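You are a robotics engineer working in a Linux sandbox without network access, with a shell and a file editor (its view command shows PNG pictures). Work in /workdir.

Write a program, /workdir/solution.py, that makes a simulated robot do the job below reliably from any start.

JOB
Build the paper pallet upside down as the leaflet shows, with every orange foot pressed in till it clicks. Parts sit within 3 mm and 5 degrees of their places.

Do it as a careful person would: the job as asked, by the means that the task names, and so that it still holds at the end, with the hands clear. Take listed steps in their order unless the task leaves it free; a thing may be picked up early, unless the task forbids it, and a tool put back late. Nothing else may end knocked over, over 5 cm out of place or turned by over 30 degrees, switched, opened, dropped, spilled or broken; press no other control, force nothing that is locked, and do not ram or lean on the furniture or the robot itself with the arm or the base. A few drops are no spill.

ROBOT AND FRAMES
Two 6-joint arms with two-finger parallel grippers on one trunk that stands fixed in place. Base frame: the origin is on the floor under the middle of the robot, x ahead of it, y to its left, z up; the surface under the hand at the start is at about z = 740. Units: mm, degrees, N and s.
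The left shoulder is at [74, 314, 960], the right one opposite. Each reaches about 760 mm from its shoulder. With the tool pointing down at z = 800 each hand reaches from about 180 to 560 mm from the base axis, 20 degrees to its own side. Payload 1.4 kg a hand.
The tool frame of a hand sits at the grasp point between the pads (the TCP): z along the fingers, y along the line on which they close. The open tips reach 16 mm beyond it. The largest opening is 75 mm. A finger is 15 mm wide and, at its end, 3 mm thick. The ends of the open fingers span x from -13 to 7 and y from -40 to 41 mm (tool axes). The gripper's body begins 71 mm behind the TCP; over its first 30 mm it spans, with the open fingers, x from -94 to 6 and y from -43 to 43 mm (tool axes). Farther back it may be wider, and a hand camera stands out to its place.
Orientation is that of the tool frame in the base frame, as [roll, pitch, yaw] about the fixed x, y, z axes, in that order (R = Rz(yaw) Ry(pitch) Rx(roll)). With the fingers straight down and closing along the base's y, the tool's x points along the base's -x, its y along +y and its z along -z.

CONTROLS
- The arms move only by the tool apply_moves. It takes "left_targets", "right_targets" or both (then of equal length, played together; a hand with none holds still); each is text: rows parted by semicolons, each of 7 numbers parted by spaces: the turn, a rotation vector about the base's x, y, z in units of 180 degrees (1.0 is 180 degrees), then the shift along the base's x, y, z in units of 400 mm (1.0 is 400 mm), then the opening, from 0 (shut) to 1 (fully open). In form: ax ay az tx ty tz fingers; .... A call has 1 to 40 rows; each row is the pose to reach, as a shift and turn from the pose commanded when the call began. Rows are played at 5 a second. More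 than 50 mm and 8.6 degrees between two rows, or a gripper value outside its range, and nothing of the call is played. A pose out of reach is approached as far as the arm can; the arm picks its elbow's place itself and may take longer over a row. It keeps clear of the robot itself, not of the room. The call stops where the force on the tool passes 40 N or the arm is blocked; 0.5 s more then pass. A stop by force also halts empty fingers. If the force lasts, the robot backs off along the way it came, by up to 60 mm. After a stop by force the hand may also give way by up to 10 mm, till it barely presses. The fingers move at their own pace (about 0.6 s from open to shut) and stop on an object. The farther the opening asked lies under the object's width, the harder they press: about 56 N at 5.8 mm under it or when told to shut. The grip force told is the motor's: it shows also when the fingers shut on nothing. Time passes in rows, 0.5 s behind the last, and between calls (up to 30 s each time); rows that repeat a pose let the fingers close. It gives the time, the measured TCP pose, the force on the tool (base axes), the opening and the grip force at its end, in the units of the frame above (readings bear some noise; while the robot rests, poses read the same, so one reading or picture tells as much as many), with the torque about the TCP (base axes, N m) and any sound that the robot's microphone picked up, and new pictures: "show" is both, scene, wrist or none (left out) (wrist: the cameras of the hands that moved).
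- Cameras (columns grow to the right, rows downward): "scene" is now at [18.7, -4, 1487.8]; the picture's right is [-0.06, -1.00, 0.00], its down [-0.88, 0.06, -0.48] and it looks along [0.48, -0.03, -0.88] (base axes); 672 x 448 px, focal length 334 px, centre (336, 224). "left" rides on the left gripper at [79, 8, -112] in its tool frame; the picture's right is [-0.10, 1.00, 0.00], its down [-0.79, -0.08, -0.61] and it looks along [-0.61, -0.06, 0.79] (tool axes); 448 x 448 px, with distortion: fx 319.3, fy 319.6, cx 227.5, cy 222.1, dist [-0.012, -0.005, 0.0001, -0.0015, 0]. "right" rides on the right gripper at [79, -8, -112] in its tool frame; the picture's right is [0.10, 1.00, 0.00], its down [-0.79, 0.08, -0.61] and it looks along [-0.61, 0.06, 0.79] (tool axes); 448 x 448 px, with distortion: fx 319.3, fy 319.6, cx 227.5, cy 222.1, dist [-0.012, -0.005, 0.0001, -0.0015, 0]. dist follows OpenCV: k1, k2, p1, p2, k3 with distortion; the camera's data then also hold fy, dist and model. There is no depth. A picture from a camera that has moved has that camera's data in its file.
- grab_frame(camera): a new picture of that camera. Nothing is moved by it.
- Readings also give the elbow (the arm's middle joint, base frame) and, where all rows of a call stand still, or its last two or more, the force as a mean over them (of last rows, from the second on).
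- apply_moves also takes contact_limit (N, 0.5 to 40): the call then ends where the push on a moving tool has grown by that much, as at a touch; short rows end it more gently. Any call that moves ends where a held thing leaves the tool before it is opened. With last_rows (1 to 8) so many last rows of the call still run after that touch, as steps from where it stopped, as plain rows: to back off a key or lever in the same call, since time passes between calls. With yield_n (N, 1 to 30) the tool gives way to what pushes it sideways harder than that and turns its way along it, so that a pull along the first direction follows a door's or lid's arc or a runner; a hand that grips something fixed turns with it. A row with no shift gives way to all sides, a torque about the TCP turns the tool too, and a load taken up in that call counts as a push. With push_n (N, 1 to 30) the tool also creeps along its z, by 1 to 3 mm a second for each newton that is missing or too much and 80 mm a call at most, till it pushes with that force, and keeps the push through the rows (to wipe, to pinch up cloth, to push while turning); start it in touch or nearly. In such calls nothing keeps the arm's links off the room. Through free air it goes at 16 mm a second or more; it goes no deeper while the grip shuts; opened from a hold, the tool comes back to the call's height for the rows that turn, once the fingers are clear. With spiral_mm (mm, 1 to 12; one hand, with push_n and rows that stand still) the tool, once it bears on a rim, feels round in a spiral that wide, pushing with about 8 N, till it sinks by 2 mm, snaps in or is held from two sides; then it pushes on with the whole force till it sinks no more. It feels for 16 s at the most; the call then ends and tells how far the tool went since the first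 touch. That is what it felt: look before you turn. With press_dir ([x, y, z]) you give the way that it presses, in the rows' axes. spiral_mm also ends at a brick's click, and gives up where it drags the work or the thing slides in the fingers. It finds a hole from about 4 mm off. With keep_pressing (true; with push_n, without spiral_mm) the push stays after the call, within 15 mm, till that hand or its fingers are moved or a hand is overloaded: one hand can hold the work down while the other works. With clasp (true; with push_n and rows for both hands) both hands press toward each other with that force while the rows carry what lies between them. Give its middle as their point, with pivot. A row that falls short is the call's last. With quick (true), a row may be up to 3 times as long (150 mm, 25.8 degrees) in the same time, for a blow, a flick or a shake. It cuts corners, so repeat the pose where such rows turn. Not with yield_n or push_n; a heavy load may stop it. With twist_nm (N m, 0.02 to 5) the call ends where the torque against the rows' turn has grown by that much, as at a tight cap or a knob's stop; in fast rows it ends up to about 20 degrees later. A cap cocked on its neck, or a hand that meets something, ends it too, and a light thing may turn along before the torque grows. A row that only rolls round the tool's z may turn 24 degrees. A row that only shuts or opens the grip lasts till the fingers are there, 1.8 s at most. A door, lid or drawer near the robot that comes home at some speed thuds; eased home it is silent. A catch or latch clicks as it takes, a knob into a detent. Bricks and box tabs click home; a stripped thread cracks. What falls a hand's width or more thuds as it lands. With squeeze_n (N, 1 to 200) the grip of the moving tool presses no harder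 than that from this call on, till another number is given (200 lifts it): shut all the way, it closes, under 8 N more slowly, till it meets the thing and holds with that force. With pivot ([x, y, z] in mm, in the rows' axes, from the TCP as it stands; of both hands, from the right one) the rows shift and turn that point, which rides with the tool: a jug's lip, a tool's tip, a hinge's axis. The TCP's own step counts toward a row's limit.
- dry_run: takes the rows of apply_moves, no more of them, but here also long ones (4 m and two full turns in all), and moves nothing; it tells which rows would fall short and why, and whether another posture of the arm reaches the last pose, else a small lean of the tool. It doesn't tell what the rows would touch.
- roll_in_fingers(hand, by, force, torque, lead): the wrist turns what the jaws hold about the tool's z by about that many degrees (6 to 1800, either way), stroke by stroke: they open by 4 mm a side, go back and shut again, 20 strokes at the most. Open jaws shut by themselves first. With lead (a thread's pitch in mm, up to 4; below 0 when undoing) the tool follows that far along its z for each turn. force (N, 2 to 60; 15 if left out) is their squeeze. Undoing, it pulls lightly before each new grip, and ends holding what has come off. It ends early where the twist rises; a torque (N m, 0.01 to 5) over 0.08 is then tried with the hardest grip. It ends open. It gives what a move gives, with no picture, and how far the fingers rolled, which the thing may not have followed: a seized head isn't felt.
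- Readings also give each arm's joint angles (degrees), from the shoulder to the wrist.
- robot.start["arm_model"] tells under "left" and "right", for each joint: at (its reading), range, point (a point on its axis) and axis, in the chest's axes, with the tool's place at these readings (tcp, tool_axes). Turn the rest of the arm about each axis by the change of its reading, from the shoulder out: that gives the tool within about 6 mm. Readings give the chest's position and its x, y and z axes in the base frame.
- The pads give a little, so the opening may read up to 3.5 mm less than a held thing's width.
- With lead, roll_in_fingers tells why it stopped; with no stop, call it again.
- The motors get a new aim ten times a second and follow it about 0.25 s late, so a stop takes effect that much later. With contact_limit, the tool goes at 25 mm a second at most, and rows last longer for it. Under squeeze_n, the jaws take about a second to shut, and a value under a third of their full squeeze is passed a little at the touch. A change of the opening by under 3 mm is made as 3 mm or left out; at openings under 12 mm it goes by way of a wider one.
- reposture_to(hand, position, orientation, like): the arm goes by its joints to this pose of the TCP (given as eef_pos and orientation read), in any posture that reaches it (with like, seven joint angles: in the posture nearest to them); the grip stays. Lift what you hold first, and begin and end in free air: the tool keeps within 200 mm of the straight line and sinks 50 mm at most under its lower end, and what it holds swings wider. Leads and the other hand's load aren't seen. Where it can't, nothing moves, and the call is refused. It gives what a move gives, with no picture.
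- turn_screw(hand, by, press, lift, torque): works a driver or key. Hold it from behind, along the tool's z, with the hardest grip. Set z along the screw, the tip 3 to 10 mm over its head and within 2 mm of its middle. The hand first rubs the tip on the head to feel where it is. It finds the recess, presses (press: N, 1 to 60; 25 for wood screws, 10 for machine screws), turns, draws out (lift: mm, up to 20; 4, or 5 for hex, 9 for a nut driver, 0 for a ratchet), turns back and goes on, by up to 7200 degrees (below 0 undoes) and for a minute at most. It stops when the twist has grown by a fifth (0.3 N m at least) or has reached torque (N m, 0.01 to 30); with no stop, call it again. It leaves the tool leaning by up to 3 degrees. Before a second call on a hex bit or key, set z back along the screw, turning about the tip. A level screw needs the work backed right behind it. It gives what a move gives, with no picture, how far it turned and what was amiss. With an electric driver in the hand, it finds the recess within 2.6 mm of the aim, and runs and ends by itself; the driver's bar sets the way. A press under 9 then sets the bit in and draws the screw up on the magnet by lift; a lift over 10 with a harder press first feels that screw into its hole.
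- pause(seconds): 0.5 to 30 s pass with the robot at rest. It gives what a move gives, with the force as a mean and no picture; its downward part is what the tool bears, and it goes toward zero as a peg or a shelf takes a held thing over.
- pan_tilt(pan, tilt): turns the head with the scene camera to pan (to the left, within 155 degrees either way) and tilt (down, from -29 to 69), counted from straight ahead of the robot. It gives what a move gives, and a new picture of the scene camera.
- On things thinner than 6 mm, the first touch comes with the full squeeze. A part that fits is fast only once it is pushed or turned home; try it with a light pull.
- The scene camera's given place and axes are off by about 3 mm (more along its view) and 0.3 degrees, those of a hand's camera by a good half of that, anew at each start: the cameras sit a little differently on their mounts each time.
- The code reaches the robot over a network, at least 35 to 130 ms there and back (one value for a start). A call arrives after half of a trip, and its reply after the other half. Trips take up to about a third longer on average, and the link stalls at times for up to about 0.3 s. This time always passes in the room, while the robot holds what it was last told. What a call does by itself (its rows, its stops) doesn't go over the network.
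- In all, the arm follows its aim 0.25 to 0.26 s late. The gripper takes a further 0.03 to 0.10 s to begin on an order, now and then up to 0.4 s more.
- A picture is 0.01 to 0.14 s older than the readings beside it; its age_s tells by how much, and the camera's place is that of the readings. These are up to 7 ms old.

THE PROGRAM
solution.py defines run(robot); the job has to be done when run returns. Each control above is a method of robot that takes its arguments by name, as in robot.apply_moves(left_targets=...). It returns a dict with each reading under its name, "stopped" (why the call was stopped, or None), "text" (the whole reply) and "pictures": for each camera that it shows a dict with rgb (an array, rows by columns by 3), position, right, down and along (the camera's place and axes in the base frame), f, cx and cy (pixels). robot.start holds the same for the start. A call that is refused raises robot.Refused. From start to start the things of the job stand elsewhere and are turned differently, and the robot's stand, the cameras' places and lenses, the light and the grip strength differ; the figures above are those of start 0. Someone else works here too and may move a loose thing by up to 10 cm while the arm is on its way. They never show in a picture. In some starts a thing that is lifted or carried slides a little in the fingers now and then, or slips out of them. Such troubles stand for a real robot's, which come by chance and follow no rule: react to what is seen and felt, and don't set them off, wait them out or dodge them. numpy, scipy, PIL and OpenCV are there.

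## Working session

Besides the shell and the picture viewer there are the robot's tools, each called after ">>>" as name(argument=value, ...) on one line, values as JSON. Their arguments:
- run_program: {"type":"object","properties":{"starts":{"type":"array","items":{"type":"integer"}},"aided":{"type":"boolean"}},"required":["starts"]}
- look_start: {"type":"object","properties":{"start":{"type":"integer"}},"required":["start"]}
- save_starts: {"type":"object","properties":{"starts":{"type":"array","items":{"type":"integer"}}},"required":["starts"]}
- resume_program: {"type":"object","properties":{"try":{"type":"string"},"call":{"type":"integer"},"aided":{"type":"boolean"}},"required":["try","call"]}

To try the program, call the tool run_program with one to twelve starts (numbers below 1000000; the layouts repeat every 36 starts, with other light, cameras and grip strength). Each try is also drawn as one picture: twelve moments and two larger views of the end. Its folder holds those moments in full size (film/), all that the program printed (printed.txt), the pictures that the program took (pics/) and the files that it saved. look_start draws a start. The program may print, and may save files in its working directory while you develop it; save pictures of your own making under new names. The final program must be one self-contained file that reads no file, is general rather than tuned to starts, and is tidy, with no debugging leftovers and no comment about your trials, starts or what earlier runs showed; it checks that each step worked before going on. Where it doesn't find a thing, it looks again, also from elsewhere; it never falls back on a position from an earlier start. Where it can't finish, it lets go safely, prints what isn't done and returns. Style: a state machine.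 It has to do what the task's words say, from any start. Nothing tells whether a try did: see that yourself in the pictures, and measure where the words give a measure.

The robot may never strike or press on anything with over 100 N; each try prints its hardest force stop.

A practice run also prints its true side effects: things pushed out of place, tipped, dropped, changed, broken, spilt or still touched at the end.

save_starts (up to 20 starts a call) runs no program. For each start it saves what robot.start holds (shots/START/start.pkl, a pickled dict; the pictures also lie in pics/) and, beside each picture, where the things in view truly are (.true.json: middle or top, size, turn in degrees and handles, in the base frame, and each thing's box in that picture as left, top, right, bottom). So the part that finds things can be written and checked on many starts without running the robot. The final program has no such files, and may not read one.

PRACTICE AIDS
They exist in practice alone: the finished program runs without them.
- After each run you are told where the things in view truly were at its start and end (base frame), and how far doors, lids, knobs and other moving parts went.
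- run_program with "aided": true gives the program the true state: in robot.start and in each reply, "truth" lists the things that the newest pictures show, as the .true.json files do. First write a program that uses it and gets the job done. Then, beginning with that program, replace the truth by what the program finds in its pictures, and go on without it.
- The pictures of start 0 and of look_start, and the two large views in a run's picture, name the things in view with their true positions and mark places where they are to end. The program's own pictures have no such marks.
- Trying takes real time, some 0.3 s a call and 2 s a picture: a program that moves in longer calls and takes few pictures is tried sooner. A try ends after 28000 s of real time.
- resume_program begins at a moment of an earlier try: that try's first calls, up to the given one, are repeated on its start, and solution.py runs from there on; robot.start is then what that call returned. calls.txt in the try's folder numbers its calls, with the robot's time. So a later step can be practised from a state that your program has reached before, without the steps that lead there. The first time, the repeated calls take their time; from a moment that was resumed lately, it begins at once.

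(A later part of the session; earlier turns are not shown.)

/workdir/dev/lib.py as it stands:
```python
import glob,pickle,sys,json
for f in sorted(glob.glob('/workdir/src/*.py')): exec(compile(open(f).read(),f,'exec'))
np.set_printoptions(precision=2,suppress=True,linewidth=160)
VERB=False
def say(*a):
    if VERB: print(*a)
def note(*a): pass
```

```bash
cd /workdir && cat src/i_hand.py
```

```text
# -------------------------------------------------------------------- hand

PARKED = np.array([-75.0, 0, 95, 85, 90, -30])
SQUEEZE = 25.0
WIDE = (10, 6, 4, 3, 2, 2)


class Entry:
    """How a kind of part goes in: tipped about its end, so that one edge catches, then slid home and set upright."""

    def __init__(self, end, lean, start, finish, within):
        self.end, self.lean, self.start, self.finish, self.within = pose(end * UP), lean, start, finish, within

    def pose(self, level, way, along, height, lean=1.0):
        """The pose of the part's end: so far along the way, with its lowest edge so high."""
        edge = CORE_RADIUS * math.sin(math.radians(lean * self.lean)) * np.linalg.norm(way)
        return nudged(level @ self.end, np.r_[along * way + (height + edge) * UP, lean * self.lean * np.cross(UP, way)])


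ENTRIES = {"core": Entry(-CORE_HALF, 12, -2.5, 1.5, 2.2), "runner": Entry(-RUNNER_HALF[2], 8, 1.2, -1.0, 1.2),
           "foot": Entry(-FOOT_HALF, 0, 0, 0, 1.4)}


class Hand(Arm):
    """An arm with its camera and the part that it holds."""

    def __init__(self, link, side, world):
        super().__init__(link, side)
        self.world = world
        self.held = self.hold = self.sight = None

    @property
    def obstacles(self):
        return [thing for thing in self.world.things if thing is not self.held] + ROBOT_BODY

    def view(self):
        """A picture from the hand with the gripper masked, and the camera's pose on the tool."""
        view, tool = self.link.view(self.side), self.tool
        mount = inverse(self.read_pose()) @ view.camera
        view.camera = tool @ mount
        finger = [(x, y, z) for z, back, front, inner, outer in finger_rows(self.width)
                  for x in (back, front + 1) for y in (inner - 2, outer + 2)]
        finger += [(x, self.width / 2 + y, FINGER_END + 2) for x in (-7, 7) for y in (-2, 5)]
        body = [(x, y, z) for x in (-96, 8) for y in (-62, 62) for z in (-62, -90)]
        for solid in (finger, np.array(finger) * [1, -1, 1], body):
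            paint(view.free, view.pixels(carry(tool, solid)), 0)
        return view, mount

    def follow_held(self, view):
        """Fits the held part's pose between the fingers, then masks it."""
        part, tool = self.held, self.tool
        axes = np.kron(np.eye(2), tool[:3, :3].T)
        spreads = ([1.5, 2, 1.5, 0.7, 1.5, 0.7], [10 if part.kind == "runner" else 6, 2, 6, 3, 10, 3])
        part.at = tool @ self.hold
        best_fit(view, part, [Freedom([part], tool[:3, 3], axes * np.c_[spread]) for spread in spreads], self.world.things)
        self.hold = inverse(tool) @ part.at
        view.free[widened(view.covered_by(part), 2) > 0] = 0

    def look(self, loaded=False):
        """Fits the tool's pose and the things round it to a picture; gives the true tool pose."""
        view, mount = self.view()
        world, tool = self.world, self.tool
        if self.held:
            self.follow_held(view)
        doubt = self.calibration.doubt(self.q, self.way) + loaded * np.diag([1.5, 1.5, 2.5, 0.3, 0.3, 0.3]) ** 2
        camera = Freedom(None, tool[:3, 3], np.linalg.cholesky(doubt).T)
        parts = [part for part in world.parts if part is not self.held and np.linalg.norm(part.place - tool[:3, 3]) < 300]
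        screens = [thing for thing in world.things if thing is not self.held and thing not in [world.deck] + parts]
        deck_before = world.deck.at
        for attempt in range(3):
            riders = [part for part in parts if part in world.seated()]
            freedoms = [Freedom.level([world.deck] + riders, 2, 0.5)] * world.jolted
            freedoms += [Freedom.level([part], *((0.7, 0.3) if part in riders else (3, 3))) for part in parts]
            fit = Fit(view, [world.deck] + parts, [camera] + freedoms, screens)
            (fit.search() if np.trace(doubt[:3, :3]) > 60 else fit).refine(WIDE)
            wrong = [part for part, shown in zip(parts, fit.shown[1:]) if shown > 3 and fit.count(part) < 0.55 * shown]
            if not wrong or attempt == 2:
                break
            fit.undo()
            parts, screens = [part for part in parts if part not in wrong], screens + wrong
        seen, self.sight = view.camera @ inverse(mount), fit
        note("look", view, fit)  #DEV
        say("   look", " ".join("%s%d/%d" % (p.kind[0], m, s) for p, m, s in zip(fit.parts, fit.matched, fit.shown) if s), twist_between(tool, seen))  #DEV
        if fit.contradicts(world.deck):
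            fit.undo()
            raise Mishap("the deck is not where it was")
        for part in world.seated():
            if part not in riders:
                part.at = world.deck.at @ inverse(deck_before) @ part.at
        if not loaded:
            self.calibration.learn(self.q, self.way, seen, fit.covariance(camera))
        if self.held:
            self.held.at = seen @ self.hold
        return seen

    def inspect(self, part):
        """Fits a part to the last picture, allowing that it is raised or tilted; tells whether it is there."""
        tilt, slot = 2 if part.kind == "runner" else 6, self.world.slot_at(part)
        best = (0.0, part.at)
        for at in [part.at] + ([nearest_pose(part, at) for at in slot.guesses()] if slot else []):
            part.at = at
            freedoms = [Freedom.level([part], 1.5, 0.7, 0.5), Freedom.level([part], 3, 2, 4, tilt),
                        Freedom.level([part], 7, 4, 5, 2 * tilt)]
            share = best_fit(self.sight.view, part, freedoms[part.kind == "runner":], self.world.things)
            best = (share, part.at) if share > best[0] + 0.07 else best
            if best[0] > 0.75:
                break
        part.at = best[1]
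        return best[0] > (0.8 if slot and slot.kind == "core" and slot.shows_hole(self.sight.view) else 0.6)

    def find(self, part):
        """Makes sure where a loose part lies; one that is not there is forgotten."""
        self.look()
        world = self.world
        if not world.slot_at(part):
            if part in self.sight.parts and self.sight.share(part) > 0.7:
                return
            others = [thing for thing in world.things if thing is not part]
            survey = Survey(self.sight.view, world.outline)
            found, quality = survey.likeliest(part.kind, survey.evidence(part.kind, others), world.ground(part.place), others)
            say("   refound", quality, found and (found.place, found.axis))  #DEV
            if quality > 0.72:
                part.at = nearest_pose(part, found.at)
                return
        if not self.inspect(part):
            world.forget(part)
            raise Mishap("a %s is not where it was" % part.kind)

    def travel(self, goal):
        """Goes to a tool pose by the lowest way that keeps clear of all things."""
        balls = hand_balls(self.side, max(self.width, self.opening))
        if self.held:
            load = part_balls(self.held)
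            balls = np.vstack([balls, np.c_[carry(self.hold, load[:, :3]), load[:, 3]]])
        start, ways = self.tool, []
        for level in min(start[2, 3], goal[2, 3]) + np.arange(0, 301, 30):
            first, last = (raised(end, max(0.0, level - end[2, 3])) for end in (start, goal))
            rise, sink = self.line(start, first, 25), self.line(last, goal, 20)
            over = self.calibration.joints(last)
            path = np.clip([self.q] + rise + list(np.linspace(rise[-1], over, 24)) + sink, JOINT_LOW + 2, JOINT_HIGH - 2)
            tools = np.array([self.calibration.tool(q) for q in path])
            gaps = clearance(tools, balls, self.obstacles)
            run = np.r_[0, np.cumsum(np.linalg.norm(np.diff(tools[:, :3, 3], axis=0), axis=1))]
            wanted = np.minimum(22, np.minimum(gaps[0] + 0.15 * run, gaps[-1] + 0.15 * (run[-1] - run)))
            ways.append(((gaps - wanted).min(), np.vstack([path[1:len(rise) + 2], path[[-len(sink) - 1]], path[-len(sink) - 1:]])))
            if ways[-1][0] > -2:
                break
        lack, path = max(ways, key=lambda way: way[0])
        if lack < -2: say("   tight way", round(lack, 1))  #DEV
        if lack < -18:
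            raise Mishap("the %s arm finds no clear way" % self.side)
        self.follow(path, rest=2)

    def park(self):
        if np.abs(self.q - PARKED).max() > 5:
            self.travel(self.calibration.tool(PARKED))
        if self.held:
            self.held.at = self.tool @ self.hold

    def approach(self, goal, within):
        """Goes in to a pose, and once more with its miss taken off if it comes to rest too far from it."""
        start = self.tool
        self.glide(goal, 6, free=False)
        miss = goal[:3, 3] - self.tool[:3, 3]
        say("   approach", miss)  #DEV
        if np.linalg.norm(miss) > within:
            self.glide(nudged(goal, 0.6 * twist_between(goal, start)), 8, free=False)
            self.glide(shifted(goal, np.clip(miss, -6, 6)), 6, free=False)
            say("   again", goal[:3, 3] - self.tool[:3, 3])  #DEV

    def take(self, transfer):
        """Grips and lifts the part that has just been found."""
        part, grasp = transfer.part, transfer.grasp
        grip = inverse(transfer.origin) @ transfer.take
        goal, change = part.at @ grip, twist_between(transfer.origin, part.at)
        gap = clearance(np.array([goal, backed_off(goal, 0.35)]), hand_balls(self.side, self.opening), self.obstacles).min()
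        say("   found", change, "gap", round(gap, 1))  #DEV
        if np.linalg.norm(change[:3]) > 20 or np.linalg.norm(change[3:]) > 15 or gap < -3:
            raise Mishap("a %s lies otherwise than planned" % part.kind)
        self.glide(backed_off(goal, 0.35))
        self.look()
        self.approach(part.at @ grip, 3.0)
        self.grip(0, 6, squeeze_n=SQUEEZE)
        say("   gripped", self.width)  #DEV
        if not grasp.width - 7 < self.width < grasp.width + 5 + abs(grasp.skew) / 3:
            self.let_go(grasp.opening)
            raise Mishap("the fingers missed a %s" % part.kind)
        self.held, self.hold = part, inverse(self.tool) @ part.at
        self.hold = nudged(self.hold, np.r_[0, -self.hold[1, 3], 0, 0, 0, 0] * (not grasp.skew))
        self.glide(raised(self.tool, 70))
        self.look()

    def let_go(self, opening):
        self.grip(opening)
        self.held = None
        self.glide(backed_off(self.tool))

    def set_down(self, goal, put, opening):
        """Puts the held part down on a level surface, much as planned."""
        part = self.held
        self.travel(raised(put, 45))
        self.look()
        rest = Part(part.kind, put @ self.hold)
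        if abs(goal[2, 2]) > 0.9:
            rest.at = nearest_pose(rest, goal)
        floor = Part(part.kind, goal).bottom
        rest.at = raised(rest.at, floor - rest.bottom)
        for sink in (3, 8):
            self.glide(raised(rest.at, -sink) @ inverse(self.hold), 5, free=False)
            self.look(loaded=True)
            say("   down", twist_between(rest.at, part.at), round(part.bottom - floor, 1))  #DEV
            if part.bottom < floor + 2:
                break
        part.at = part.at_rest(floor)
        self.let_go(opening)

    def way_in(self, slot):
        """The direction in which the held part can best be tipped over its slot; zero if in none."""
        level, entry = nearest_pose(self.held, slot.aim), ENTRIES[slot.kind]
        ways = [sense * level[:3, 1] for sense in (-1, 1)] if slot.kind == "runner" else SPINS[::2, :3, 0]
        tools = np.array([entry.pose(level, way, 0, 0) for way in ways]) @ inverse(self.hold @ entry.end)
        costs = reach_costs(self, tools, self.width, self.obstacles)
        return ways[costs.argmin()] if entry.lean and np.isfinite(costs.min()) else np.zeros(3)

    def seat(self, slot, put):
        """Brings the held part into its slot, trying again with each miss taken off; tells whether it is in."""
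        part, entry, touch = self.held, ENTRIES[slot.kind], FIRST_TOUCH[slot.kind]
        self.travel(raised(put, touch + 45))
        self.look()
        way, offset, misses, tries = self.way_in(slot), np.zeros(6), 0, 0
        say("   way", way, way @ self.tool[:3, :3])  #DEV
        for attempt in range(20):
            level = slot.trial(part, tries)
            command = nudged(entry.pose(level, way, entry.start, touch + 4), offset) @ inverse(self.hold @ entry.end)
            joints = self.calibration.joints(command)
            self.descend(command, 16)
            self.look()
            level, grip = slot.trial(part, tries), inverse(self.hold @ entry.end)
            miss = twist_between(entry.pose(level, way, entry.start, touch + 4), part.at @ entry.end)
            error = twist_between(self.calibration.tool(joints) @ inverse(grip), part.at @ entry.end)
            offset += (-error - offset) * (0.7 if attempt else 1) * [1, 1, 1, 0, 0, slot.kind == "runner"]
            off = np.linalg.norm(miss[:2]) + HOLE_OUT * abs(math.radians(miss[5])) * (slot.kind == "runner")
            say("   hover", attempt, "miss", miss, "error", error, self.force)  #DEV
            compare(self, part)  #DEV
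            if error[2] > 10:
                return False
            misses += 1
            if off > entry.within * (0.8 + 0.2 * misses):
                continue
            depth = touch - 12 if slot.kind == "foot" else -3
            steps = [(entry.start, depth, 1), (entry.finish, depth, 1), (0, depth, 0)] if way.any() else [(0, depth, 0)]
            poses = [self.tool] + [entry.pose(level, way, *step) @ grip for step in steps]
            poses[1] = shifted(poses[1], miss[:3] * [1, 1, 0])
            self.follow([q for a, b in zip(poses, poses[1:]) for q in self.line(a, b, 3.5)], free=False)
            self.world.jolted, misses, tries = True, 0, tries + 1
            self.look(loaded=True)
            say("   peck", attempt, twist_between(nearest_pose(part, slot.aim), part.at), slot.heights(part), self.force)  #DEV
            compare(self, part)  #DEV
            if slot.heights(part).max() < touch - (3.5 if slot.kind == "runner" else 6):
                if slot.kind == "foot":
                    self.glide(raised(poses[-1], -depth), 6, free=False)
                return True
            if tries > 6:
                break
        return False

    def press(self, slot, tool):
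        """Presses a foot with the shut fingers, harder and harder till it clicks; tells whether it did."""
        touch = inverse(slot.part.at) @ tool
        self.opening = 0
        self.travel(backed_off(tool, 0.6))
        self.look()
        tool = slot.part.at @ touch
        self.glide(raised(tool, 22))
        self.approach(raised(tool, 7), 3.5)
        self.glide(raised(self.tool, -10), 3, free=False)
        light, heard = self.aim, len(self.link.sounds)
        with suppress(Mishap):  # The arm stops by itself where it can press no harder.
            for force in range(12, 37, 2 + 2 * slot.presses):
                self.play([light + self.bearing(force)] * 2)
                say("   force", force, self.force)  #DEV
                if "snap" in self.link.sounds[heard:] or np.linalg.norm(self.force) > 34:
                    break
            self.play([light] * 2)
        self.glide(backed_off(tool, 0.6))
        return "snap" in self.link.sounds[heard:]

    def rake(self, transfer):
        """Strokes the part that has just been found toward the robot."""
        moved = transfer.part.place - transfer.origin[:3, 3]
        if np.linalg.norm(moved) > 20:
            raise Mishap("a %s lies otherwise than planned" % transfer.part.kind)
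        self.glide(raised(shifted(transfer.take, moved), 25))
        self.look()
        moved = transfer.part.place - transfer.origin[:3, 3]
        self.glide(raised(shifted(transfer.take, moved), -3), 4, free=False)
        say("   hooked", transfer.take[:3, 3] + moved - self.tool[:3, 3], self.force)  #DEV
        self.link.view(self.side)  #DEV
        self.glide(shifted(transfer.put, moved), 4, free=False)
        say("   raked", transfer.put[:3, 3] + moved - self.tool[:3, 3], self.force)  #DEV
        self.link.view(self.side)  #DEV
        self.glide(raised(self.tool, 70))

    def pull(self, transfer):
        """Draws the deck along with the shut fingers in one of its holes."""
        self.opening = 0
        self.travel(raised(transfer.take, 70))
        self.look()
        self.glide(raised(transfer.take, 35))
        self.approach(raised(transfer.take, 20), 3.0)
        self.glide(transfer.take, 5, free=False)
        self.glide(transfer.put, 4, free=False)
        back = 8 * unit(transfer.take[:3, 3] - transfer.put[:3, 3])
        self.glide(shifted(self.tool, back), 4, free=False)
        self.glide(raised(self.tool, 80))
```

```bash
cd /workdir && cat src/j_job.py; cat dev/build.py; cat dev/lg.py dev/st.py; ls dev
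```

```text
# --------------------------------------------------------------------- job

MOST_TRANSFERS, MOST_MISHAPS, MOST_PRESSES = 70, 30, 3
HEAD_POSES = [(0, 58), (-20, 52), (20, 52)]


class Job:
    """The state machine: each state does one step, checks it, and gives the next state."""

    def __init__(self, robot):
        self.troubles = (Mishap, robot.Refused)
        self.link, self.world = Link(robot), World()
        self.hands = [Hand(self.link, side, self.world) for side in SIDES]
        self.planner = Planner(self.hands, self.world)
        self.transfer = None
        self.uncalibrated, self.deck_placed = list(self.hands), False
        self.transfers = self.mishaps = self.searches = 0

    def run(self):
        state = self.prepare
        while state:
            say("==", state.__name__)  #DEV
            try:
                state = state()
            except self.troubles as trouble:
                print("Trouble:", trouble)
                say("TROUBLE", trouble)  #DEV
                self.mishaps += 1
                spare = MOST_MISHAPS - self.mishaps
                state = self.recover if spare > 0 else self.give_up if spare > -3 else self.report

    def prepare(self):
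        for hand in self.hands:
            hand.follow([PARKED], rest=2)
        self.link.call("pan_tilt", pan=HEAD_POSES[0][0], tilt=HEAD_POSES[0][1])
        return self.survey

    def survey(self):
        """With both arms out of the way, sees where everything lies."""
        for hand in self.hands:
            hand.park()
        if not self.world.update(self.link.view("scene"), [hand.held for hand in self.hands]):
            raise Mishap("the deck is not to be seen")
        compare_world(self.world)  #DEV
        if any(hand.held for hand in self.hands):
            return self.set_aside
        return self.calibrate if self.uncalibrated else self.plan

    def calibrate(self):
        """Learns from pictures of the deck where each hand truly is."""
        while self.uncalibrated:
            hand = self.uncalibrated[-1]
            side, hand.calibration = SIDES[hand.side], Calibration(hand.side)
            for x, y, z, yaw, pitch in ((-100, 80, 220, -20, 0), (-50, 150, 190, -70, 10), (-40, 60, 150, 10, 0)):
                hand.travel(pose(self.world.deck.place + [x, side * y, z], rot_z(side * yaw) @ rot_y(pitch) @ DOWN))
                hand.look()
            hand.park()
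            self.uncalibrated.pop()
        return self.plan

    def plan(self):
        slots = [slot for slot in self.world.slots if slot.part is None]
        if not slots:
            return self.press
        if not self.deck_placed:
            self.deck_placed, self.transfer = True, self.planner.deck_shift()
            if self.transfer:
                return self.pull_deck
        self.transfers += 1
        if self.transfers > MOST_TRANSFERS:
            return self.give_up
        self.transfer = t = self.planner.next_transfer([slot for slot in slots if slot.kind == slots[0].kind])
        if t: say("PLAN", t.part.kind, t.arm.side, t.part.place, "->", t.goal[:3, 3], "slot" if t.slot else "", "a%d l%d s%d k%d" % (t.grasp.along, t.grasp.lean, t.grasp.short, t.grasp.skew), round(t.cost, 1))  #DEV
        return self.sight if self.transfer else self.give_up

    def pull_deck(self):
        self.transfer.arm.pull(self.transfer)
        return self.survey

    def sight(self):
        """Looks at the part from close by; one that already sits in a slot stays there."""
        hand, part = self.transfer.arm, self.transfer.part
        part.failures += 1
        hand.opening = self.transfer.grasp.opening
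        hand.travel(backed_off(self.transfer.take))
        hand.find(part)
        slot = self.world.slot_at(part)
        if slot and slot.holds(part):
            slot.fill(part)
            return self.survey
        return self.rake if self.transfer.grasp is STROKE else self.take

    def rake(self):
        self.transfer.arm.rake(self.transfer)
        return self.survey

    def take(self):
        self.transfer.arm.take(self.transfer)
        return self.seat if self.transfer.slot else self.set_down

    def set_down(self):
        transfer = self.transfer
        transfer.arm.set_down(transfer.goal, transfer.put, transfer.grasp.opening)
        transfer.part.failures -= 1
        if transfer.grasp not in GRASPS[transfer.part.kind]:
            self.planner.fetched.append(transfer.part)
        return self.survey

    def seat(self):
        hand, slot, part = self.transfer.arm, self.transfer.slot, self.transfer.part
        if not hand.seat(slot, self.transfer.put):
            raise Mishap("a %s does not go in" % part.kind)
        part.at = slot.settled(part)
        hand.let_go(self.transfer.grasp.opening)
        return self.check

    def check(self):
        """Sees whether the part that was let go sits in its slot."""
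        hand, slot, part = self.transfer.arm, self.transfer.slot, self.transfer.part
        hand.look()
        if not hand.inspect(part):
            self.world.forget(part)
            raise Mishap("a %s is not where it was let go" % part.kind)
        compare(hand, part)  #DEV
        if not slot.holds(part):
            raise Mishap("a %s does not sit in its place" % part.kind)
        slot.fill(part)
        return self.survey

    def press(self):
        slots = [slot for slot in self.world.slots if slot.kind == "foot" and not slot.clicked and slot.presses < MOST_PRESSES]
        if not slots:
            return self.finish
        slot = min(slots, key=lambda slot: (slot.presses, -slot.at[1, 3]))
        slot.presses += 1
        choice = self.planner.press(slot)
        if choice:
            hand, tool = choice
            for other in self.hands:
                if other is not hand:
                    other.park()
            slot.clicked = hand.press(slot, tool)
            say("PRESSED", slot.at[:3, 3], slot.clicked, self.link.sounds)  #DEV
        return self.press

    def recover(self):
        """Lifts the hands clear, and forgets a part that has left the fingers."""
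        for hand in self.hands:
            if hand.held and hand.width < self.transfer.grasp.width - 9:
                self.world.forget(hand.held)
                hand.held = None
            if np.abs(hand.q - PARKED).max() > 5 and hand.tool[2, 3] < TABLE + 180:
                hand.glide(raised(hand.tool, 40))
        return self.survey

    def set_aside(self):
        """Frees a hand that still holds a part after a mishap."""
        hand, grasp = self.transfer.arm, self.transfer.grasp
        aside = self.planner.set_aside(hand, grasp)
        if aside:
            hand.set_down(aside.goal, aside.put, grasp.opening)
        else:
            hand.set_down(self.transfer.origin, self.transfer.take, grasp.opening)
        return self.survey if self.mishaps < MOST_MISHAPS else self.finish

    def give_up(self):
        return self.set_aside if any(hand.held for hand in self.hands) else self.finish

    def finish(self):
        for hand in self.hands:
            hand.park()
        self.link.view("scene")  #DEV
        compare_world(self.world)  #DEV
        return self.report

    def report(self):
        slots = self.world.slots
        lacks = ["%d of the %s parts not in place" % (count, kind) for kind in STEPS
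                 for count in [COUNTS[kind] - sum(slot.kind == kind and slot.part is not None for slot in slots)] if count]
        unclicked = sum(slot.kind == "foot" and not slot.clicked for slot in slots)
        lacks += ["%d feet not clicked in" % unclicked] * (unclicked > 0)
        print("Not done: " + ", ".join(lacks) if lacks else "The pallet is built, and all six feet clicked.")


def run(robot):
    Job(robot).run()
import glob,sys,re
src=''.join(open(f).read() for f in sorted(glob.glob('/workdir/src/*.py')))
if 'final' in sys.argv: src=''.join(l for l in src.splitlines(True) if '#DEV' not in l)
else: src+=open('/workdir/dev/harness.py').read()+''.join(open(f).read() for f in sys.argv[1:])
compile(src,'solution.py','exec'); open('/workdir/solution.py','w').write(src); print(len(src.splitlines()),'lines')
# compact seat log:  lg.py RUN [from] [to]
import sys,re
L=open(sys.argv[1]+'/log.txt').read().splitlines(); a=int(sys.argv[2]) if len(sys.argv)>2 else 0; b=int(sys.argv[3]) if len(sys.argv)>3 else 1e9
sq=lambda s:re.sub(r'\[ ','[',re.sub(r'\s+',' ',s)).replace('.0,',',').replace('.0]',']').replace('. ',' ').replace(' ]',']')
for i,l in enumerate(L):
    m=re.match(r'(\d+) ',l)
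    if not m: print(l); continue
    if not a<=int(m.group(1))<=b: continue
    if re.search('PLAN|TROUBLE|PRESSED|CALL|tight|lost|refound|found in|hover|peck| way |down|again|Error',l):
        l=re.sub(r' error .*','',l); t=L[i+1] if i+1<len(L) and 'truth' in L[i+1] else ''
        t=re.search(r'truth (\[.*?\]) tilt (\d+) mine-truth (\[.*?\])',t)
        print(sq(l+(' | T%s t%s e%s'%t.groups() if t else ''))[:230])
# seat statistics over runs
import sys,re,numpy as np
np.set_printoptions(precision=1,suppress=True,linewidth=200)
S={}; vec=lambda s:np.array(s.replace(',',' ').split(),float)
for d in sys.argv[1:]:
    L=open(d+'/log.txt').read().splitlines(); kind=None
    for i,l in enumerate(L):
        m=re.search(r'PLAN (\w+)',l)
        if m: kind=m.group(1); s=S.setdefault(kind,dict(seats=0,hov=0,peck=0,first=[],later=[],e=[],h=[]))
        if ' way [' in l: s['seats']+=1
        m=re.search(r'hover (\d+) miss \[(.*?)\]',l)
        if m:
            s['hov']+=1; s['first' if m.group(1)=='0' else 'later'].append(vec(m.group(2))[:3]); t=re.search(r'mine-truth \[(.*?)\]',L[i+1])
            if t and np.linalg.norm(vec(t.group(1)))<9: s['e'].append(vec(t.group(1)))
        m=re.search(r'peck \d+ \[.*?\] \[(.*?)\]',l)
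        if m: s['peck']+=1; t=re.search(r'truth \[(.*?)\]',L[i+1]); s['h'].append('%.0f/%s'%(vec(m.group(1)).max(),int(vec(t.group(1))[2])%100 if t else '-'))
for k,s in S.items():
    if s['hov']: print(k,'seats',s['seats'],'hovers',s['hov'],'pecks',s['peck'],'rms first',np.sqrt(np.mean(np.square(s['first']),0)),'later',np.sqrt(np.mean(np.square(s['later']),0)),'e',s['e'] and np.mean(s['e'],0),'+-',s['e'] and np.std(s['e'],0)); print('    ',' '.join(s['h']) if k!='foot' else ' '.join(h for h in s['h'] if int(h.split('/')[0])>23))
a.png
a1.py
b.png
b1.py
b2.py
b3.py
b4.py
build.py
c0.py
c1.py
c2.py
cal1.pkl
cal1.py
cal2.py
cal3.py
cal4.py
e1.py
e2.py
e3.py
e4.py
e5.py
e6.py
e7.py
e8.py
ed.py
g0.py
h1.py
h2.py
harness.py
hv.py
k0.py
lg.py
lib.py
lib0.py
mont.py
ov.py
p1.py
p2.py
p3.py
p4.py
p5.py
q1.py
q10.py
q11.py
q2.py
q3.py
q4.py
q5.py
q6.py
q7.py
q8.py
q9.py
rv.py
s1.py
s2.py
sheet.py
st.py
t1.py
t2.py
t3.py
t4.py
t5.py
t6.py
top.py
v0.py
x0.py
x1.py
x2.py
```

```bash
cd /workdir && cat dev/harness.py dev/ed.py dev/ov.py dev/q1.py; ls runs/021_start18 runs/021_start18/film; python dev/lg.py runs/021_start18 | tail -40
```

```text
import pickle as _pickle, time as _time, traceback as _tb
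np.set_printoptions(precision=1, suppress=True, linewidth=200)
_LOG = open('log.txt', 'w'); _N = [0]; _NOTES = []; _TRUTH = [None]; _T0 = _time.time(); _CALLS = []; _CAM = [None]
def say(*a): print(_N[0], *a, file=_LOG, flush=True)
def logcall(name, arguments, reply):
    _N[0] += 1
    if name == 'grab_frame': _TRUTH[0] = reply.get('truth'); _CAM[0] = arguments['camera']
    extra = {k: v for k, v in reply.items() if not k.startswith(('left_', 'right_', 'chest', 'head ')) and 'allow' not in k and 'mean force' not in k
             and k not in ('text', 'time', 'pictures', 'truth', 'taken', 'stops so far') and not k.startswith('stopped in') and v}
    if extra: say('   CALL', name, {k: v for k, v in arguments.items() if 'targets' not in k}, extra)
    _CALLS.append((name, arguments, {k: v for k, v in reply.items() if k not in ('pictures', 'text')}))
def note(tag, view, fit):
    d = getattr(fit, 'debug', None)
    _NOTES.append(dict(n=_N[0], cam=_CAM[0], tag=tag, camera=view.camera.copy(), parts=[(p.kind, p.at.copy()) for p in fit.parts], free=np.packbits(view.free),
                       px=None if d is None else view.pixels(d[0]).astype(np.float32), found=None if d is None else d[4], off=None if d is None else d[5].astype(np.float32)))
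_TDECK = [None]
def _to_mine(world):
    for t in _TRUTH[0] or []:
        if t['name'] == 'pallet deck': _TDECK[0] = t
    t = _TDECK[0]
    return np.zeros(3) if t is None else np.r_[world.deck.place[:2] - t['centre'][:2], 0]
def _near(part, shift):
    ts = [t for t in _TRUTH[0] or [] if t['name'] == 'pallet ' + part.kind]
    return min(ts, key=lambda t: np.linalg.norm(part.place - shift - t['centre'])) if ts else None
def compare(hand, part):
    shift = _to_mine(hand.world); t = _near(part, shift)
    if t: say('      truth', t['centre'], 'tilt', t['tilt'], 'mine-truth', part.place - shift - t['centre'], 'my tilt %.1f' % angle_between(part.axis, UP), 'deck', _TDECK[0]['centre'][:2], _TDECK[0]['yaw'])
def compare_world(world):
    if not _TRUTH[0]: return
    shift = _to_mine(world); bad = []
    for p in world.parts:
        t = _near(p, shift)
        if t is None or np.linalg.norm(p.place - shift - t['centre']) > 6: bad.append((p.kind, p.place.round().tolist(), t and (t['centre'], t['tilt'])))
    say('   world', _TDECK[0]['centre'], _TDECK[0]['yaw'], shift[:2], 'missing', [world.missing(k) for k in STEPS], 'bad', bad)
MOST_MISHAPS = 8
_run = run
def run(robot):
    try: _run(robot)
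    except Exception: say(_tb.format_exc()); print(_tb.format_exc()[-600:])
    finally:
        _pickle.dump((_NOTES, _CALLS), open('notes.pkl', 'wb')); print('calls', _N[0], 'robot s', [c[2]['time'] for c in _CALLS if 'time' in c[2]][-1], 'real s', round(_time.time() - _T0), 'cpu', round(_time.process_time()))
def sub(p,old,new,n=1):
    p='/workdir/'+p; s=open(p).read(); assert old in s,(p,old); open(p,'w').write(s.replace(old,new,n))
def between(p,a,b,new):
    p='/workdir/'+p; s=open(p).read(); i=s.index(a); j=s.index(b,i) if b else len(s); open(p,'w').write(s[:i]+new+s[j:])
# usage: ov.py RUNDIR calls [scale] [raw]  -> dev/a.png with fitted edges
import sys,pickle,cv2,numpy as np,glob
d=sys.argv[1]; N,C=pickle.load(open(d+'/notes.pkl','rb')); sc=float(sys.argv[3]) if len(sys.argv)>3 else .66; raw='raw' in sys.argv
idx=[]
for t in sys.argv[2].split(','):
    a=t.split('-'); idx+=list(range(int(a[0]),int(a[-1])+1))
ims=[]
files=sorted([f for f in glob.glob(d+'/pics/*.png') if '/000_' not in f],key=lambda f:int(f.split('/')[-1].split('_')[0]))
FILES=dict(zip([k+1 for k,c in enumerate(C) if c[0] in('grab_frame','pan_tilt')],files))
for i in idx:
    for f in [FILES[i]] if i in FILES else []:
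        im=cv2.imread(f)
        if 'scene' in f: im=cv2.resize(im[20:330,110:560],(448,448),interpolation=cv2.INTER_CUBIC)
        im=(255*(im/255)**.75).astype(np.uint8); im=cv2.resize(im,None,fx=sc,fy=sc,interpolation=cv2.INTER_AREA if sc<1 else cv2.INTER_CUBIC).copy()
        last={n['tag']:n for n in N if n['n']==i}
        for n in last.values():
            if n['px'] is None or raw or 'scene' in f: continue
            for p,fo,o in zip(n['px'],n['found'],n['off']):
                c=(0,0,255) if not fo else (0,255,255) if abs(o)>1 else (255,255,0) if n['tag']!='look' else (0,255,0)
                cv2.circle(im,tuple(np.round(((p+.5)*sc-.5)*8).astype(int).tolist()),8,c,-1,cv2.LINE_AA,3)
        cv2.putText(im,str(i),(4,im.shape[0]-8),0,.55,(0,255,255),1); ims.append(im)
n=min(len(ims),int(1800/ims[0].shape[1]))
while len(ims)%n: ims.append(ims[0]*0)
cv2.imwrite('/workdir/dev/a.png',np.vstack([np.hstack(ims[i:i+n]) for i in range(0,len(ims),n)]))
exec(open('/workdir/dev/lib.py').read())
run=sys.argv[1]; N,C=pickle.load(open(run+'/notes.pkl','rb'))
cmd={}
def rp(r,s): return pose(r[s+'_eef_pos'],Rotation.from_euler('xyz',r[s+'_orientation'],degrees=True).as_matrix())
for n in range(int(sys.argv[2]),int(sys.argv[3])):
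    name,a,r=C[n-1]
    if name!='apply_moves': continue
    s='left' if 'left_targets' in a else 'right'
    rows=np.array([[float(v) for v in x.split()] for x in a[s+'_targets'].split(';')])
    print(n,s,len(rows),'shift',rows[-1,3:6]*400,'turn',rows[-1,:3]*180,'at',r[s+'_eef_pos'],r[s+'_orientation'],'F',r[s+'_force'],r.get('heard',''),(r['stopped'] or '')[:20], r['time'])
runs/021_start18:
calls.txt
film
film.png
log.txt
notes.pkl
pics
printed.txt
solution.py

runs/021_start18/film:
00_0s.png
01_67s.png
02_115s.png
03_207s.png
04_343s.png
05_448s.png
06_572s.png
07_642s.png
08_756s.png
09_886s.png
10_954s.png
11_986s.png
350 way [0 0 0.] [0 0 0.]
352 hover 0 miss [2.4 -3.3 2.4 -0.5 0.3 -0] | T[412, 61, 867] t0 e[-0.1 0.3 0.4]
354 hover 1 miss [2.2 -2.1 -2.1 -0.2 0.3 0] | T[412, 62, 863] t0 e[-0.5 0.2 -0.1]
356 hover 2 miss [0 1.8 2 0.1 -0.2 -0] | T[409, 65, 866] t0 e[0.1 0.8 1]
358 peck 2 [0.5 2 17.6 0.2 -0.3 -0] [17.6] [0.9 0.3 0.9] | T[409, 64, 847] t1 e[0.6 1.8 -0.4]
364 PLAN foot left [575.9 457.6 761] -> [440 300 761.] a35 l-120 s0 k0 1.6
371 again [7 0.8 5]
374 == set_down
378 down [-1 2.4 -1.8 0.4 0.3 0.5] -2.0
382 PLAN foot left [438.5 301.5 761.4] -> [632.4 75.3 829] slot a35 l-54 s0 k0 1.6
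389 again [0.4 -0.1 -0.9]
394 way [0 0 0.] [0 0 0.]
396 hover 0 miss [0.9 1 -0.9 0.4 0.7 -0] | T[630, 76, 863] t1 e[-0.5 0.7 1.1]
398 peck 0 [0.6 0.6 19.3 -0.2 -0.3 -0] [19.3] [-0.1 -0.1 1.1] | T[628, 76, 847] t1 e[0.6 0.5 1.3]
404 PLAN foot left [728.5 455.7 761] -> [676.8 491.8 761] a0 l0 s0 k0 2.4
415 lost foot [728.6 458.4 761] [70.] [0.]
415 PLAN foot left [679.5 495.4 761] -> [526.2 -11.2 801] a35 l36 s0 k0 3.5
423 == set_down
425 TROUBLE the deck is not where it was
432 down [9.1 0.4 7.8 0.2 -2.5 -0.1] 6.8
434 down [12.1 0.7 3.9 0.1 -2.3 -0.1] 2.9
438 PLAN foot left [451.2 304.4 761.4] -> [440 300 761.] a35 l72 s0 k0 0.6
446 == set_down
450 down [0.2 1.3 -0.9 -0.1 -0.9 0.1] -0.3
454 PLAN foot left [439.4 301.1 761.4] -> [526.2 -11.2 801] a35 l36 s0 k0 4.6
462 == set_down
466 down [-0.3 -0.9 2 0.1 -0.2 -0.2] 2.0
470 PLAN foot right [524 -9.4 801] -> [647.9 -245.5 829] slot a35 l-30 s0 k0 1.7
477 again [1.3 1.2 0.5]
482 way [0 0 0.] [0 0 0.]
484 hover 0 miss [1.5 5.6 2.9 0.1 0.2 0] | T[646, -240, 867] t0 e[0.7 0.5 0.9]
486 hover 1 miss [0.4 -3.8 -0 0.1 0.9 -0] | T[645, -250, 864] t1 e[1.2 1.2 1]
488 hover 2 miss [-1.4 -0.5 -0.5 -0.1 0.9 0] | T[643, -246, 863] t1 e[1.3 0.7 1.5]
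490 peck 2 [-2.7 -0.5 19.2 0.2 0.5 0] [19.2] [9.4 0.1 1.6] | T[642, -246, 847] t1 e[0.6 0.6 1.2]
496 PLAN foot left [777.2 210.8 761] -> [748.2 185.7 761] a0 l0 s0 k0 4.4
507 lost foot [776 210.7 761] [74.] [0.]
507 PLAN foot left [764.3 166 761] -> [440 300 761.] a-30 l-144 s11 k34 8.3
514 again [3.4 1.6 11.2]
517 CALL apply_moves {} {'stopped': 'stopped in row 8 (left hand): the arm was blocked; the commanded pose is now the measured one'}
517 TROUBLE the left arm stopped: stopped in row 8 (left hand): the arm was blocked; the commanded pose is now the measured one
```

```bash
cd /workdir && grep -h -B6 -A12 "hooked" runs/021_*/log.txt | cut -c1-200 | head -150
```

```text
523 == plan
523 PLAN foot left [763.9 268.  761. ] -> [718.9 303.9 761. ]  a0 l0 s0 k0 2.7
523 == sight
525    look f43/44 [ 0.  -1.   0.5  0.  -0.1 -0.1]
525 == rake
527    look  [ 0.  0.  0.  0.  0. -0.]
528    hooked [-0.1 -1.2  1.8] [-9.8 -0.3  2.9]
530    raked [ -7.2   1.4 -15. ] [ 7.7  0.7 -0.7]
532 == survey
534 deck 0.6727244280118043 1.0
534 lost foot [765.6 269.6 761. ] [71.] [0.]
534 found foot [718.6 304.9 761. ] [-0.7 -0.7  0.1] 0.96
534    world [470.0, -38.0, 750.0] -93.0 [2.7 4.1] missing [0, 0, 0] bad [('core', [372.0, 130.0, 780.0], ([581.0, -44.0, 780.0], 0)), ('core', [363.0, -29.0, 780.0], ([352.0, -191.0, 780.0], 0)), ('c
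534 == plan
534 PLAN foot left [718.6 304.9 761. ] -> [440. 450. 761.]  a35 l36 s6 k-18 1.5
534 == sight
536    look f45/59 f48/51 [-0.  -2.1  0.1 -0.1 -0.  -0.2]
536 == take
536    found [-0.1  1.4  0.   0.  -0.   0.8] gap 11.5
--
139 == plan
139 PLAN core left [816.3 305.3 770. ] -> [783.6 290.5 770. ]  a0 l0 s0 k0 3.7
139 == sight
141    look f18/18 c40/41 [ 0.  -1.4  0.2 -0.1 -0.  -0.1]
141 == rake
143    look f9/11 c47/49 [-0.4  0.9 -1.4 -0.   0.2  0.1]
144    hooked [-4.2 -1.7 -8.4] [-9.6  0.6  3.8]
146    raked [-1.1 -4.5  3.4] [ 8.  -0.9 -3. ]
148 == survey
150 deck 1.4785444176418423 1.0
150 lost core [816.5 305.3 770. ] [90.7] [19.]
150 found core [765.2 286.8 762. ] [0.9 0.4 0. ] 0.86
150    world [466.0, 18.0, 750.0] -91.0 [-0.1 -4.7] missing [0, 0, 0] bad []
150 == plan
150 PLAN foot left [686.1 307.4 761. ] -> [426. 314. 761.]  a-14 l-120 s6 k0 2.0
150 == sight
152    look f19/19 f68/68 f34/35 c79/83 [ 0.5 -1.7  0.  -0.1 -0.1 -0.1]
152 == take
152    found [ 0.8  0.7  0.  -0.   0.   2.5] gap 7.8
--
166 == plan
166 PLAN core left [765.6 286.2 762. ] -> [724.4 333.8 762. ]  a0 l0 s0 k0 2.6
166 == sight
168    look c93/97 [ 0.3 -0.7  0.6  0.  -0.2 -0.1]
168 == rake
170    look c77/81 [-0.   0.5 -0.1  0.   0.   0. ]
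171    hooked [-1.2 -3.3 -0.1] [-9.6  0.5  3.1]
173    raked [-6.4  1.1 -5.7] [ 5.8  0.2 -1.4]
175 == survey
177 deck 1.4655751166983464 1.0
177 lost core [765.2 286.6 762. ] [97.] [0.]
177 found core [722.9 348.6 762. ] [1.  0.2 0. ] 0.88
177    world [466.0, 18.0, 750.0] -91.0 [-0.1 -4.7] missing [0, 0, 0] bad []
177 == plan
177 PLAN core left [722.9 348.6 762. ] -> [677.4 392.2 762. ]  a0 l0 s0 k0 2.8
177 == sight
179    look c46/51 [ 0.1 -0.1  0.8 -0.  -0.  -0. ]
179 == rake
181    look c75/81 [-0.3  1.1 -0.3 -0.   0.1  0.1]
182    hooked [ 2.1 -3.6  6. ] [-0.3  0.1  2.1]
184    raked [ 0.5 -1.7  3.3] [ 7.2  1.3 -3.6]
186 == survey
188 deck 1.4872954080041154 1.0
188 lost core [722.4 346.3 762. ] [90.] [0.]
188 found core [695.8 406.  762. ] [-0.9  0.5  0. ] 0.77
188    world [466.0, 18.0, 750.0] -91.0 [-0.1 -4.7] missing [0, 0, 0] bad []
188 == plan
188 PLAN core left [695.8 406.  762. ] -> [467.9  93.3 790. ]  a16 l40 s0 k0 2.5
188 == sight
190    look f16/17 f28/28 c89/96 [ 0.1 -0.   0.  -0.1 -0.   0. ]
190 == take
190    found [ 0.3  0.3  0.   0.  -0.   2.2] gap 5.8
--
404 == plan
404 PLAN foot left [728.5 455.7 761. ] -> [676.8 491.8 761. ]  a0 l0 s0 k0 2.4
404 == sight
406    look f42/45 [ 0.3 -2.1 -0.3 -0.   0.  -0.2]
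406 == rake
408    look f29/43 [ 0.2  0.5  1.   0.  -0.1  0. ]
409    hooked [-0.4 -1.2  0.9] [-9.2 -1.5  3.9]
411    raked [ -7.6  -1.2 -12.9] [ 6.9  1.5 -1.9]
413 == survey
415 deck 0.2413034470927755 0.9560439560439561
415 lost foot [728.6 458.4 761. ] [70.] [0.]
415 found foot [679.5 495.4 761. ] [-0.8 -0.6  0.1] 0.92
415    world [526.0, -91.0, 750.0] -87.0 [ 4.1 -0.1] missing [0, 0, 0] bad [('core', [420.0, -97.0, 780.0], ([424.0, -256.0, 780.0], 0))]
415 == plan
415 PLAN foot left [679.5 495.4 761. ] -> [526.2 -11.2 801. ]  a35 l36 s0 k0 3.5
415 == sight
417    look f37/39 [ 0.1 -1.  -0.5 -0.   0.  -0.1]
417 == take
417    found [-0.6  1.9  0.  -0.  -0.  -0.8] gap 8.2
--
496 == plan
496 PLAN foot left [777.2 210.8 761. ] -> [748.2 185.7 761. ]  a0 l0 s0 k0 4.4
496 == sight
498    look d6/7 f75/76 [-0.3 -2.5  1.1 -0.1 -0.  -0.3]
498 == rake
500    look  [ 0.  0.  0. -0. -0. -0.]
501    hooked [-3.2 -1.8 -6.5] [-1.4  0.8  1.8]
503    raked [-1.  -3.7  1.5] [ 8.8 -0.2 -3.8]
505 == survey
507 deck 0.04613913437462713 0.9555555555555556
507 lost foot [776.  210.7 761. ] [74.] [0.]
507 found foot [764.3 166.  761. ] [ 1.  -0.2  0.1] 0.88
507    world [526.0, -91.0, 750.0] -87.0 [ 4.1 -0.2] missing [0, 0, 0] bad [('core', [420.0, -96.0, 780.0], ([422.0, -256.0, 780.0], 0)), ('core', [648.0, -246.0, 780.0], ([636.0, -86.0, 780.0], 0)), 
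507 == plan
507 PLAN foot left [764.3 166.  761. ] -> [440. 300. 761.]  a-30 l-144 s11 k34 8.3
507 == sight
509    look d20/20 f0/3 c6/6 f69/72 [-0.6 -3.1  0.7 -0.2  0.1 -0.2]
509 == take
509    found [-0.9 -2.5  0.   0.   0.  -0.3] gap 0.6
--
612 == plan
612 PLAN foot left [712.7 312.4 761. ] -> [649.7 311.2 761. ]  a0 l0 s0 k0 1.8
612 == sight
614    look f48/59 [ 0.3 -1.2  0.7 -0.2 -0.1 -0.1]
614 == rake
616    look  [0. 0. 0. 0. 0. 0.]
617    hooked [0.4 0.5 2.3] [-8.2 -0.7  2.1]
619    raked [-9.  -2.6 -8.4] [ 5.2  1.2 -0.8]
621 == survey
623 deck 0.33873216243753745 1.0
623 lost foot [712.2 313.6 761. ] [79.] [0.]
623 found foot [643.4 314.6 761. ] [-0.2  1.   0.1] 0.93
623    world [529.0, -27.0, 750.0] -91.0 [ 3.4 -0.1] missing [0, 0, 0] bad [('core', [423.0, -26.0, 780.0], ([639.0, -27.0, 780.0], 0)), ('core', [426.0, 134.0, 780.0], ([641.0, 131.0, 780.0], 0)), ('
623 == plan
623 PLAN foot left [643.4 314.6 761. ] -> [440. 450. 761.]  a35 l36 s6 k18 1.9
623 == sight
625    look d24/27 f10/11 r36/42 c7/8 f47/48 [ 0.5 -1.3  0.5  0.2 -0.1 -0.2]
625 == take
625    found [-1.3 -0.1  0.   0.  -0.   0. ] gap 11.5
```

```bash
cd /workdir && tail -22 runs/021_start18/log.txt | cut -c1-250; cat runs/021_start18/printed.txt; grep -n "TROUBLE" runs/021_start18/log.txt; sed -n '/^42[0-9] /p' runs/021_start18/log.txt | cut -c1-200
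```

```text
507    world [526.0, -91.0, 750.0] -87.0 [ 4.1 -0.2] missing [0, 0, 0] bad [('core', [420.0, -96.0, 780.0], ([422.0, -256.0, 780.0], 0)), ('core', [648.0, -246.0, 780.0], ([636.0, -86.0, 780.0], 0)), ('core', [414.0, 64.0, 780.0], ([629.0, 74.0, 780.
507 == plan
507 PLAN foot left [764.3 166.  761. ] -> [440. 300. 761.]  a-30 l-144 s11 k34 8.3
507 == sight
509    look d20/20 f0/3 c6/6 f69/72 [-0.6 -3.1  0.7 -0.2  0.1 -0.2]
509 == take
509    found [-0.9 -2.5  0.   0.   0.  -0.3] gap 0.6
511    look d21/21 c4/4 f54/60 [-0.5 -0.1 -0.6  0.1  0.  -0.1]
512    approach [ 8.7 -6.1 18.2]
514    again [ 3.4  1.6 11.2]
515    gripped 0.4
517    CALL apply_moves {} {'stopped': 'stopped in row 8 (left hand): the arm was blocked; the commanded pose is now the measured one'}
517 TROUBLE the left arm stopped: stopped in row 8 (left hand): the arm was blocked; the commanded pose is now the measured one
517 == recover
518 == survey
520 deck 0.04437031131983815 0.9666666666666667
520    world [526.0, -91.0, 750.0] -87.0 [ 4.1 -0.2] missing [0, 0, 0] bad [('core', [420.0, -96.0, 780.0], ([422.0, -256.0, 780.0], 0)), ('core', [648.0, -246.0, 780.0], ([636.0, -86.0, 780.0], 0)), ('core', [414.0, 64.0, 780.0], ([629.0, 74.0, 780.
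520 == plan
520 == give_up
520 == finish
521    world [526.0, -91.0, 750.0] -87.0 [ 4.1 -0.2] missing [0, 0, 0] bad [('core', [420.0, -96.0, 780.0], ([422.0, -256.0, 780.0], 0)), ('core', [648.0, -246.0, 780.0], ([636.0, -86.0, 780.0], 0)), ('core', [414.0, 64.0, 780.0], ([629.0, 74.0, 780.
521 == report
Trouble: the deck is not where it was
Trouble: the deck is not where it was
Trouble: the left arm stopped: stopped in row 8 (left hand): the arm was blocked; the commanded pose is now the measured one
Not done: 1 of the foot parts not in place, 6 feet not clicked in
calls 521 robot s 985.0 real s 489 cpu 32
152:93 TROUBLE the deck is not where it was
653:425 TROUBLE the deck is not where it was
773:517 TROUBLE the left arm stopped: stopped in row 8 (left hand): the arm was blocked; the commanded pose is now the measured one
420    approach [-0.4  0.4 -2.8]
421    gripped 46.6
423       fit 0.86 [22.] [-0.1  1.1 -0.7  0.3 -0.4  0.1]
423    look  [ 0.  0.  0.  0. -0.  0.]
423 == set_down
425       fit 0.79 [24.] [ 0.2  1.4 -0.5  1.4  0.1 -0. ]
425       fit 0.9 [30.] [ 1.5  5.   0.8  7.1 -2.1 -0.3]
425    look d0/26 r16/20 c0/0 [ 0.3  2.3 -0.7  0.1  0.1  0.1]
425 TROUBLE the deck is not where it was
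425 == recover
426 == survey
428 deck 0.248360330063349 0.9560439560439561
428    world [526.0, -91.0, 750.0] -87.0 [ 4.1 -0.1] missing [0, 0, 0] bad [('foot', [104.0, 568.0, 995.0], ([101.0, 563.0, 988.0], 39))]
428 == set_aside
```

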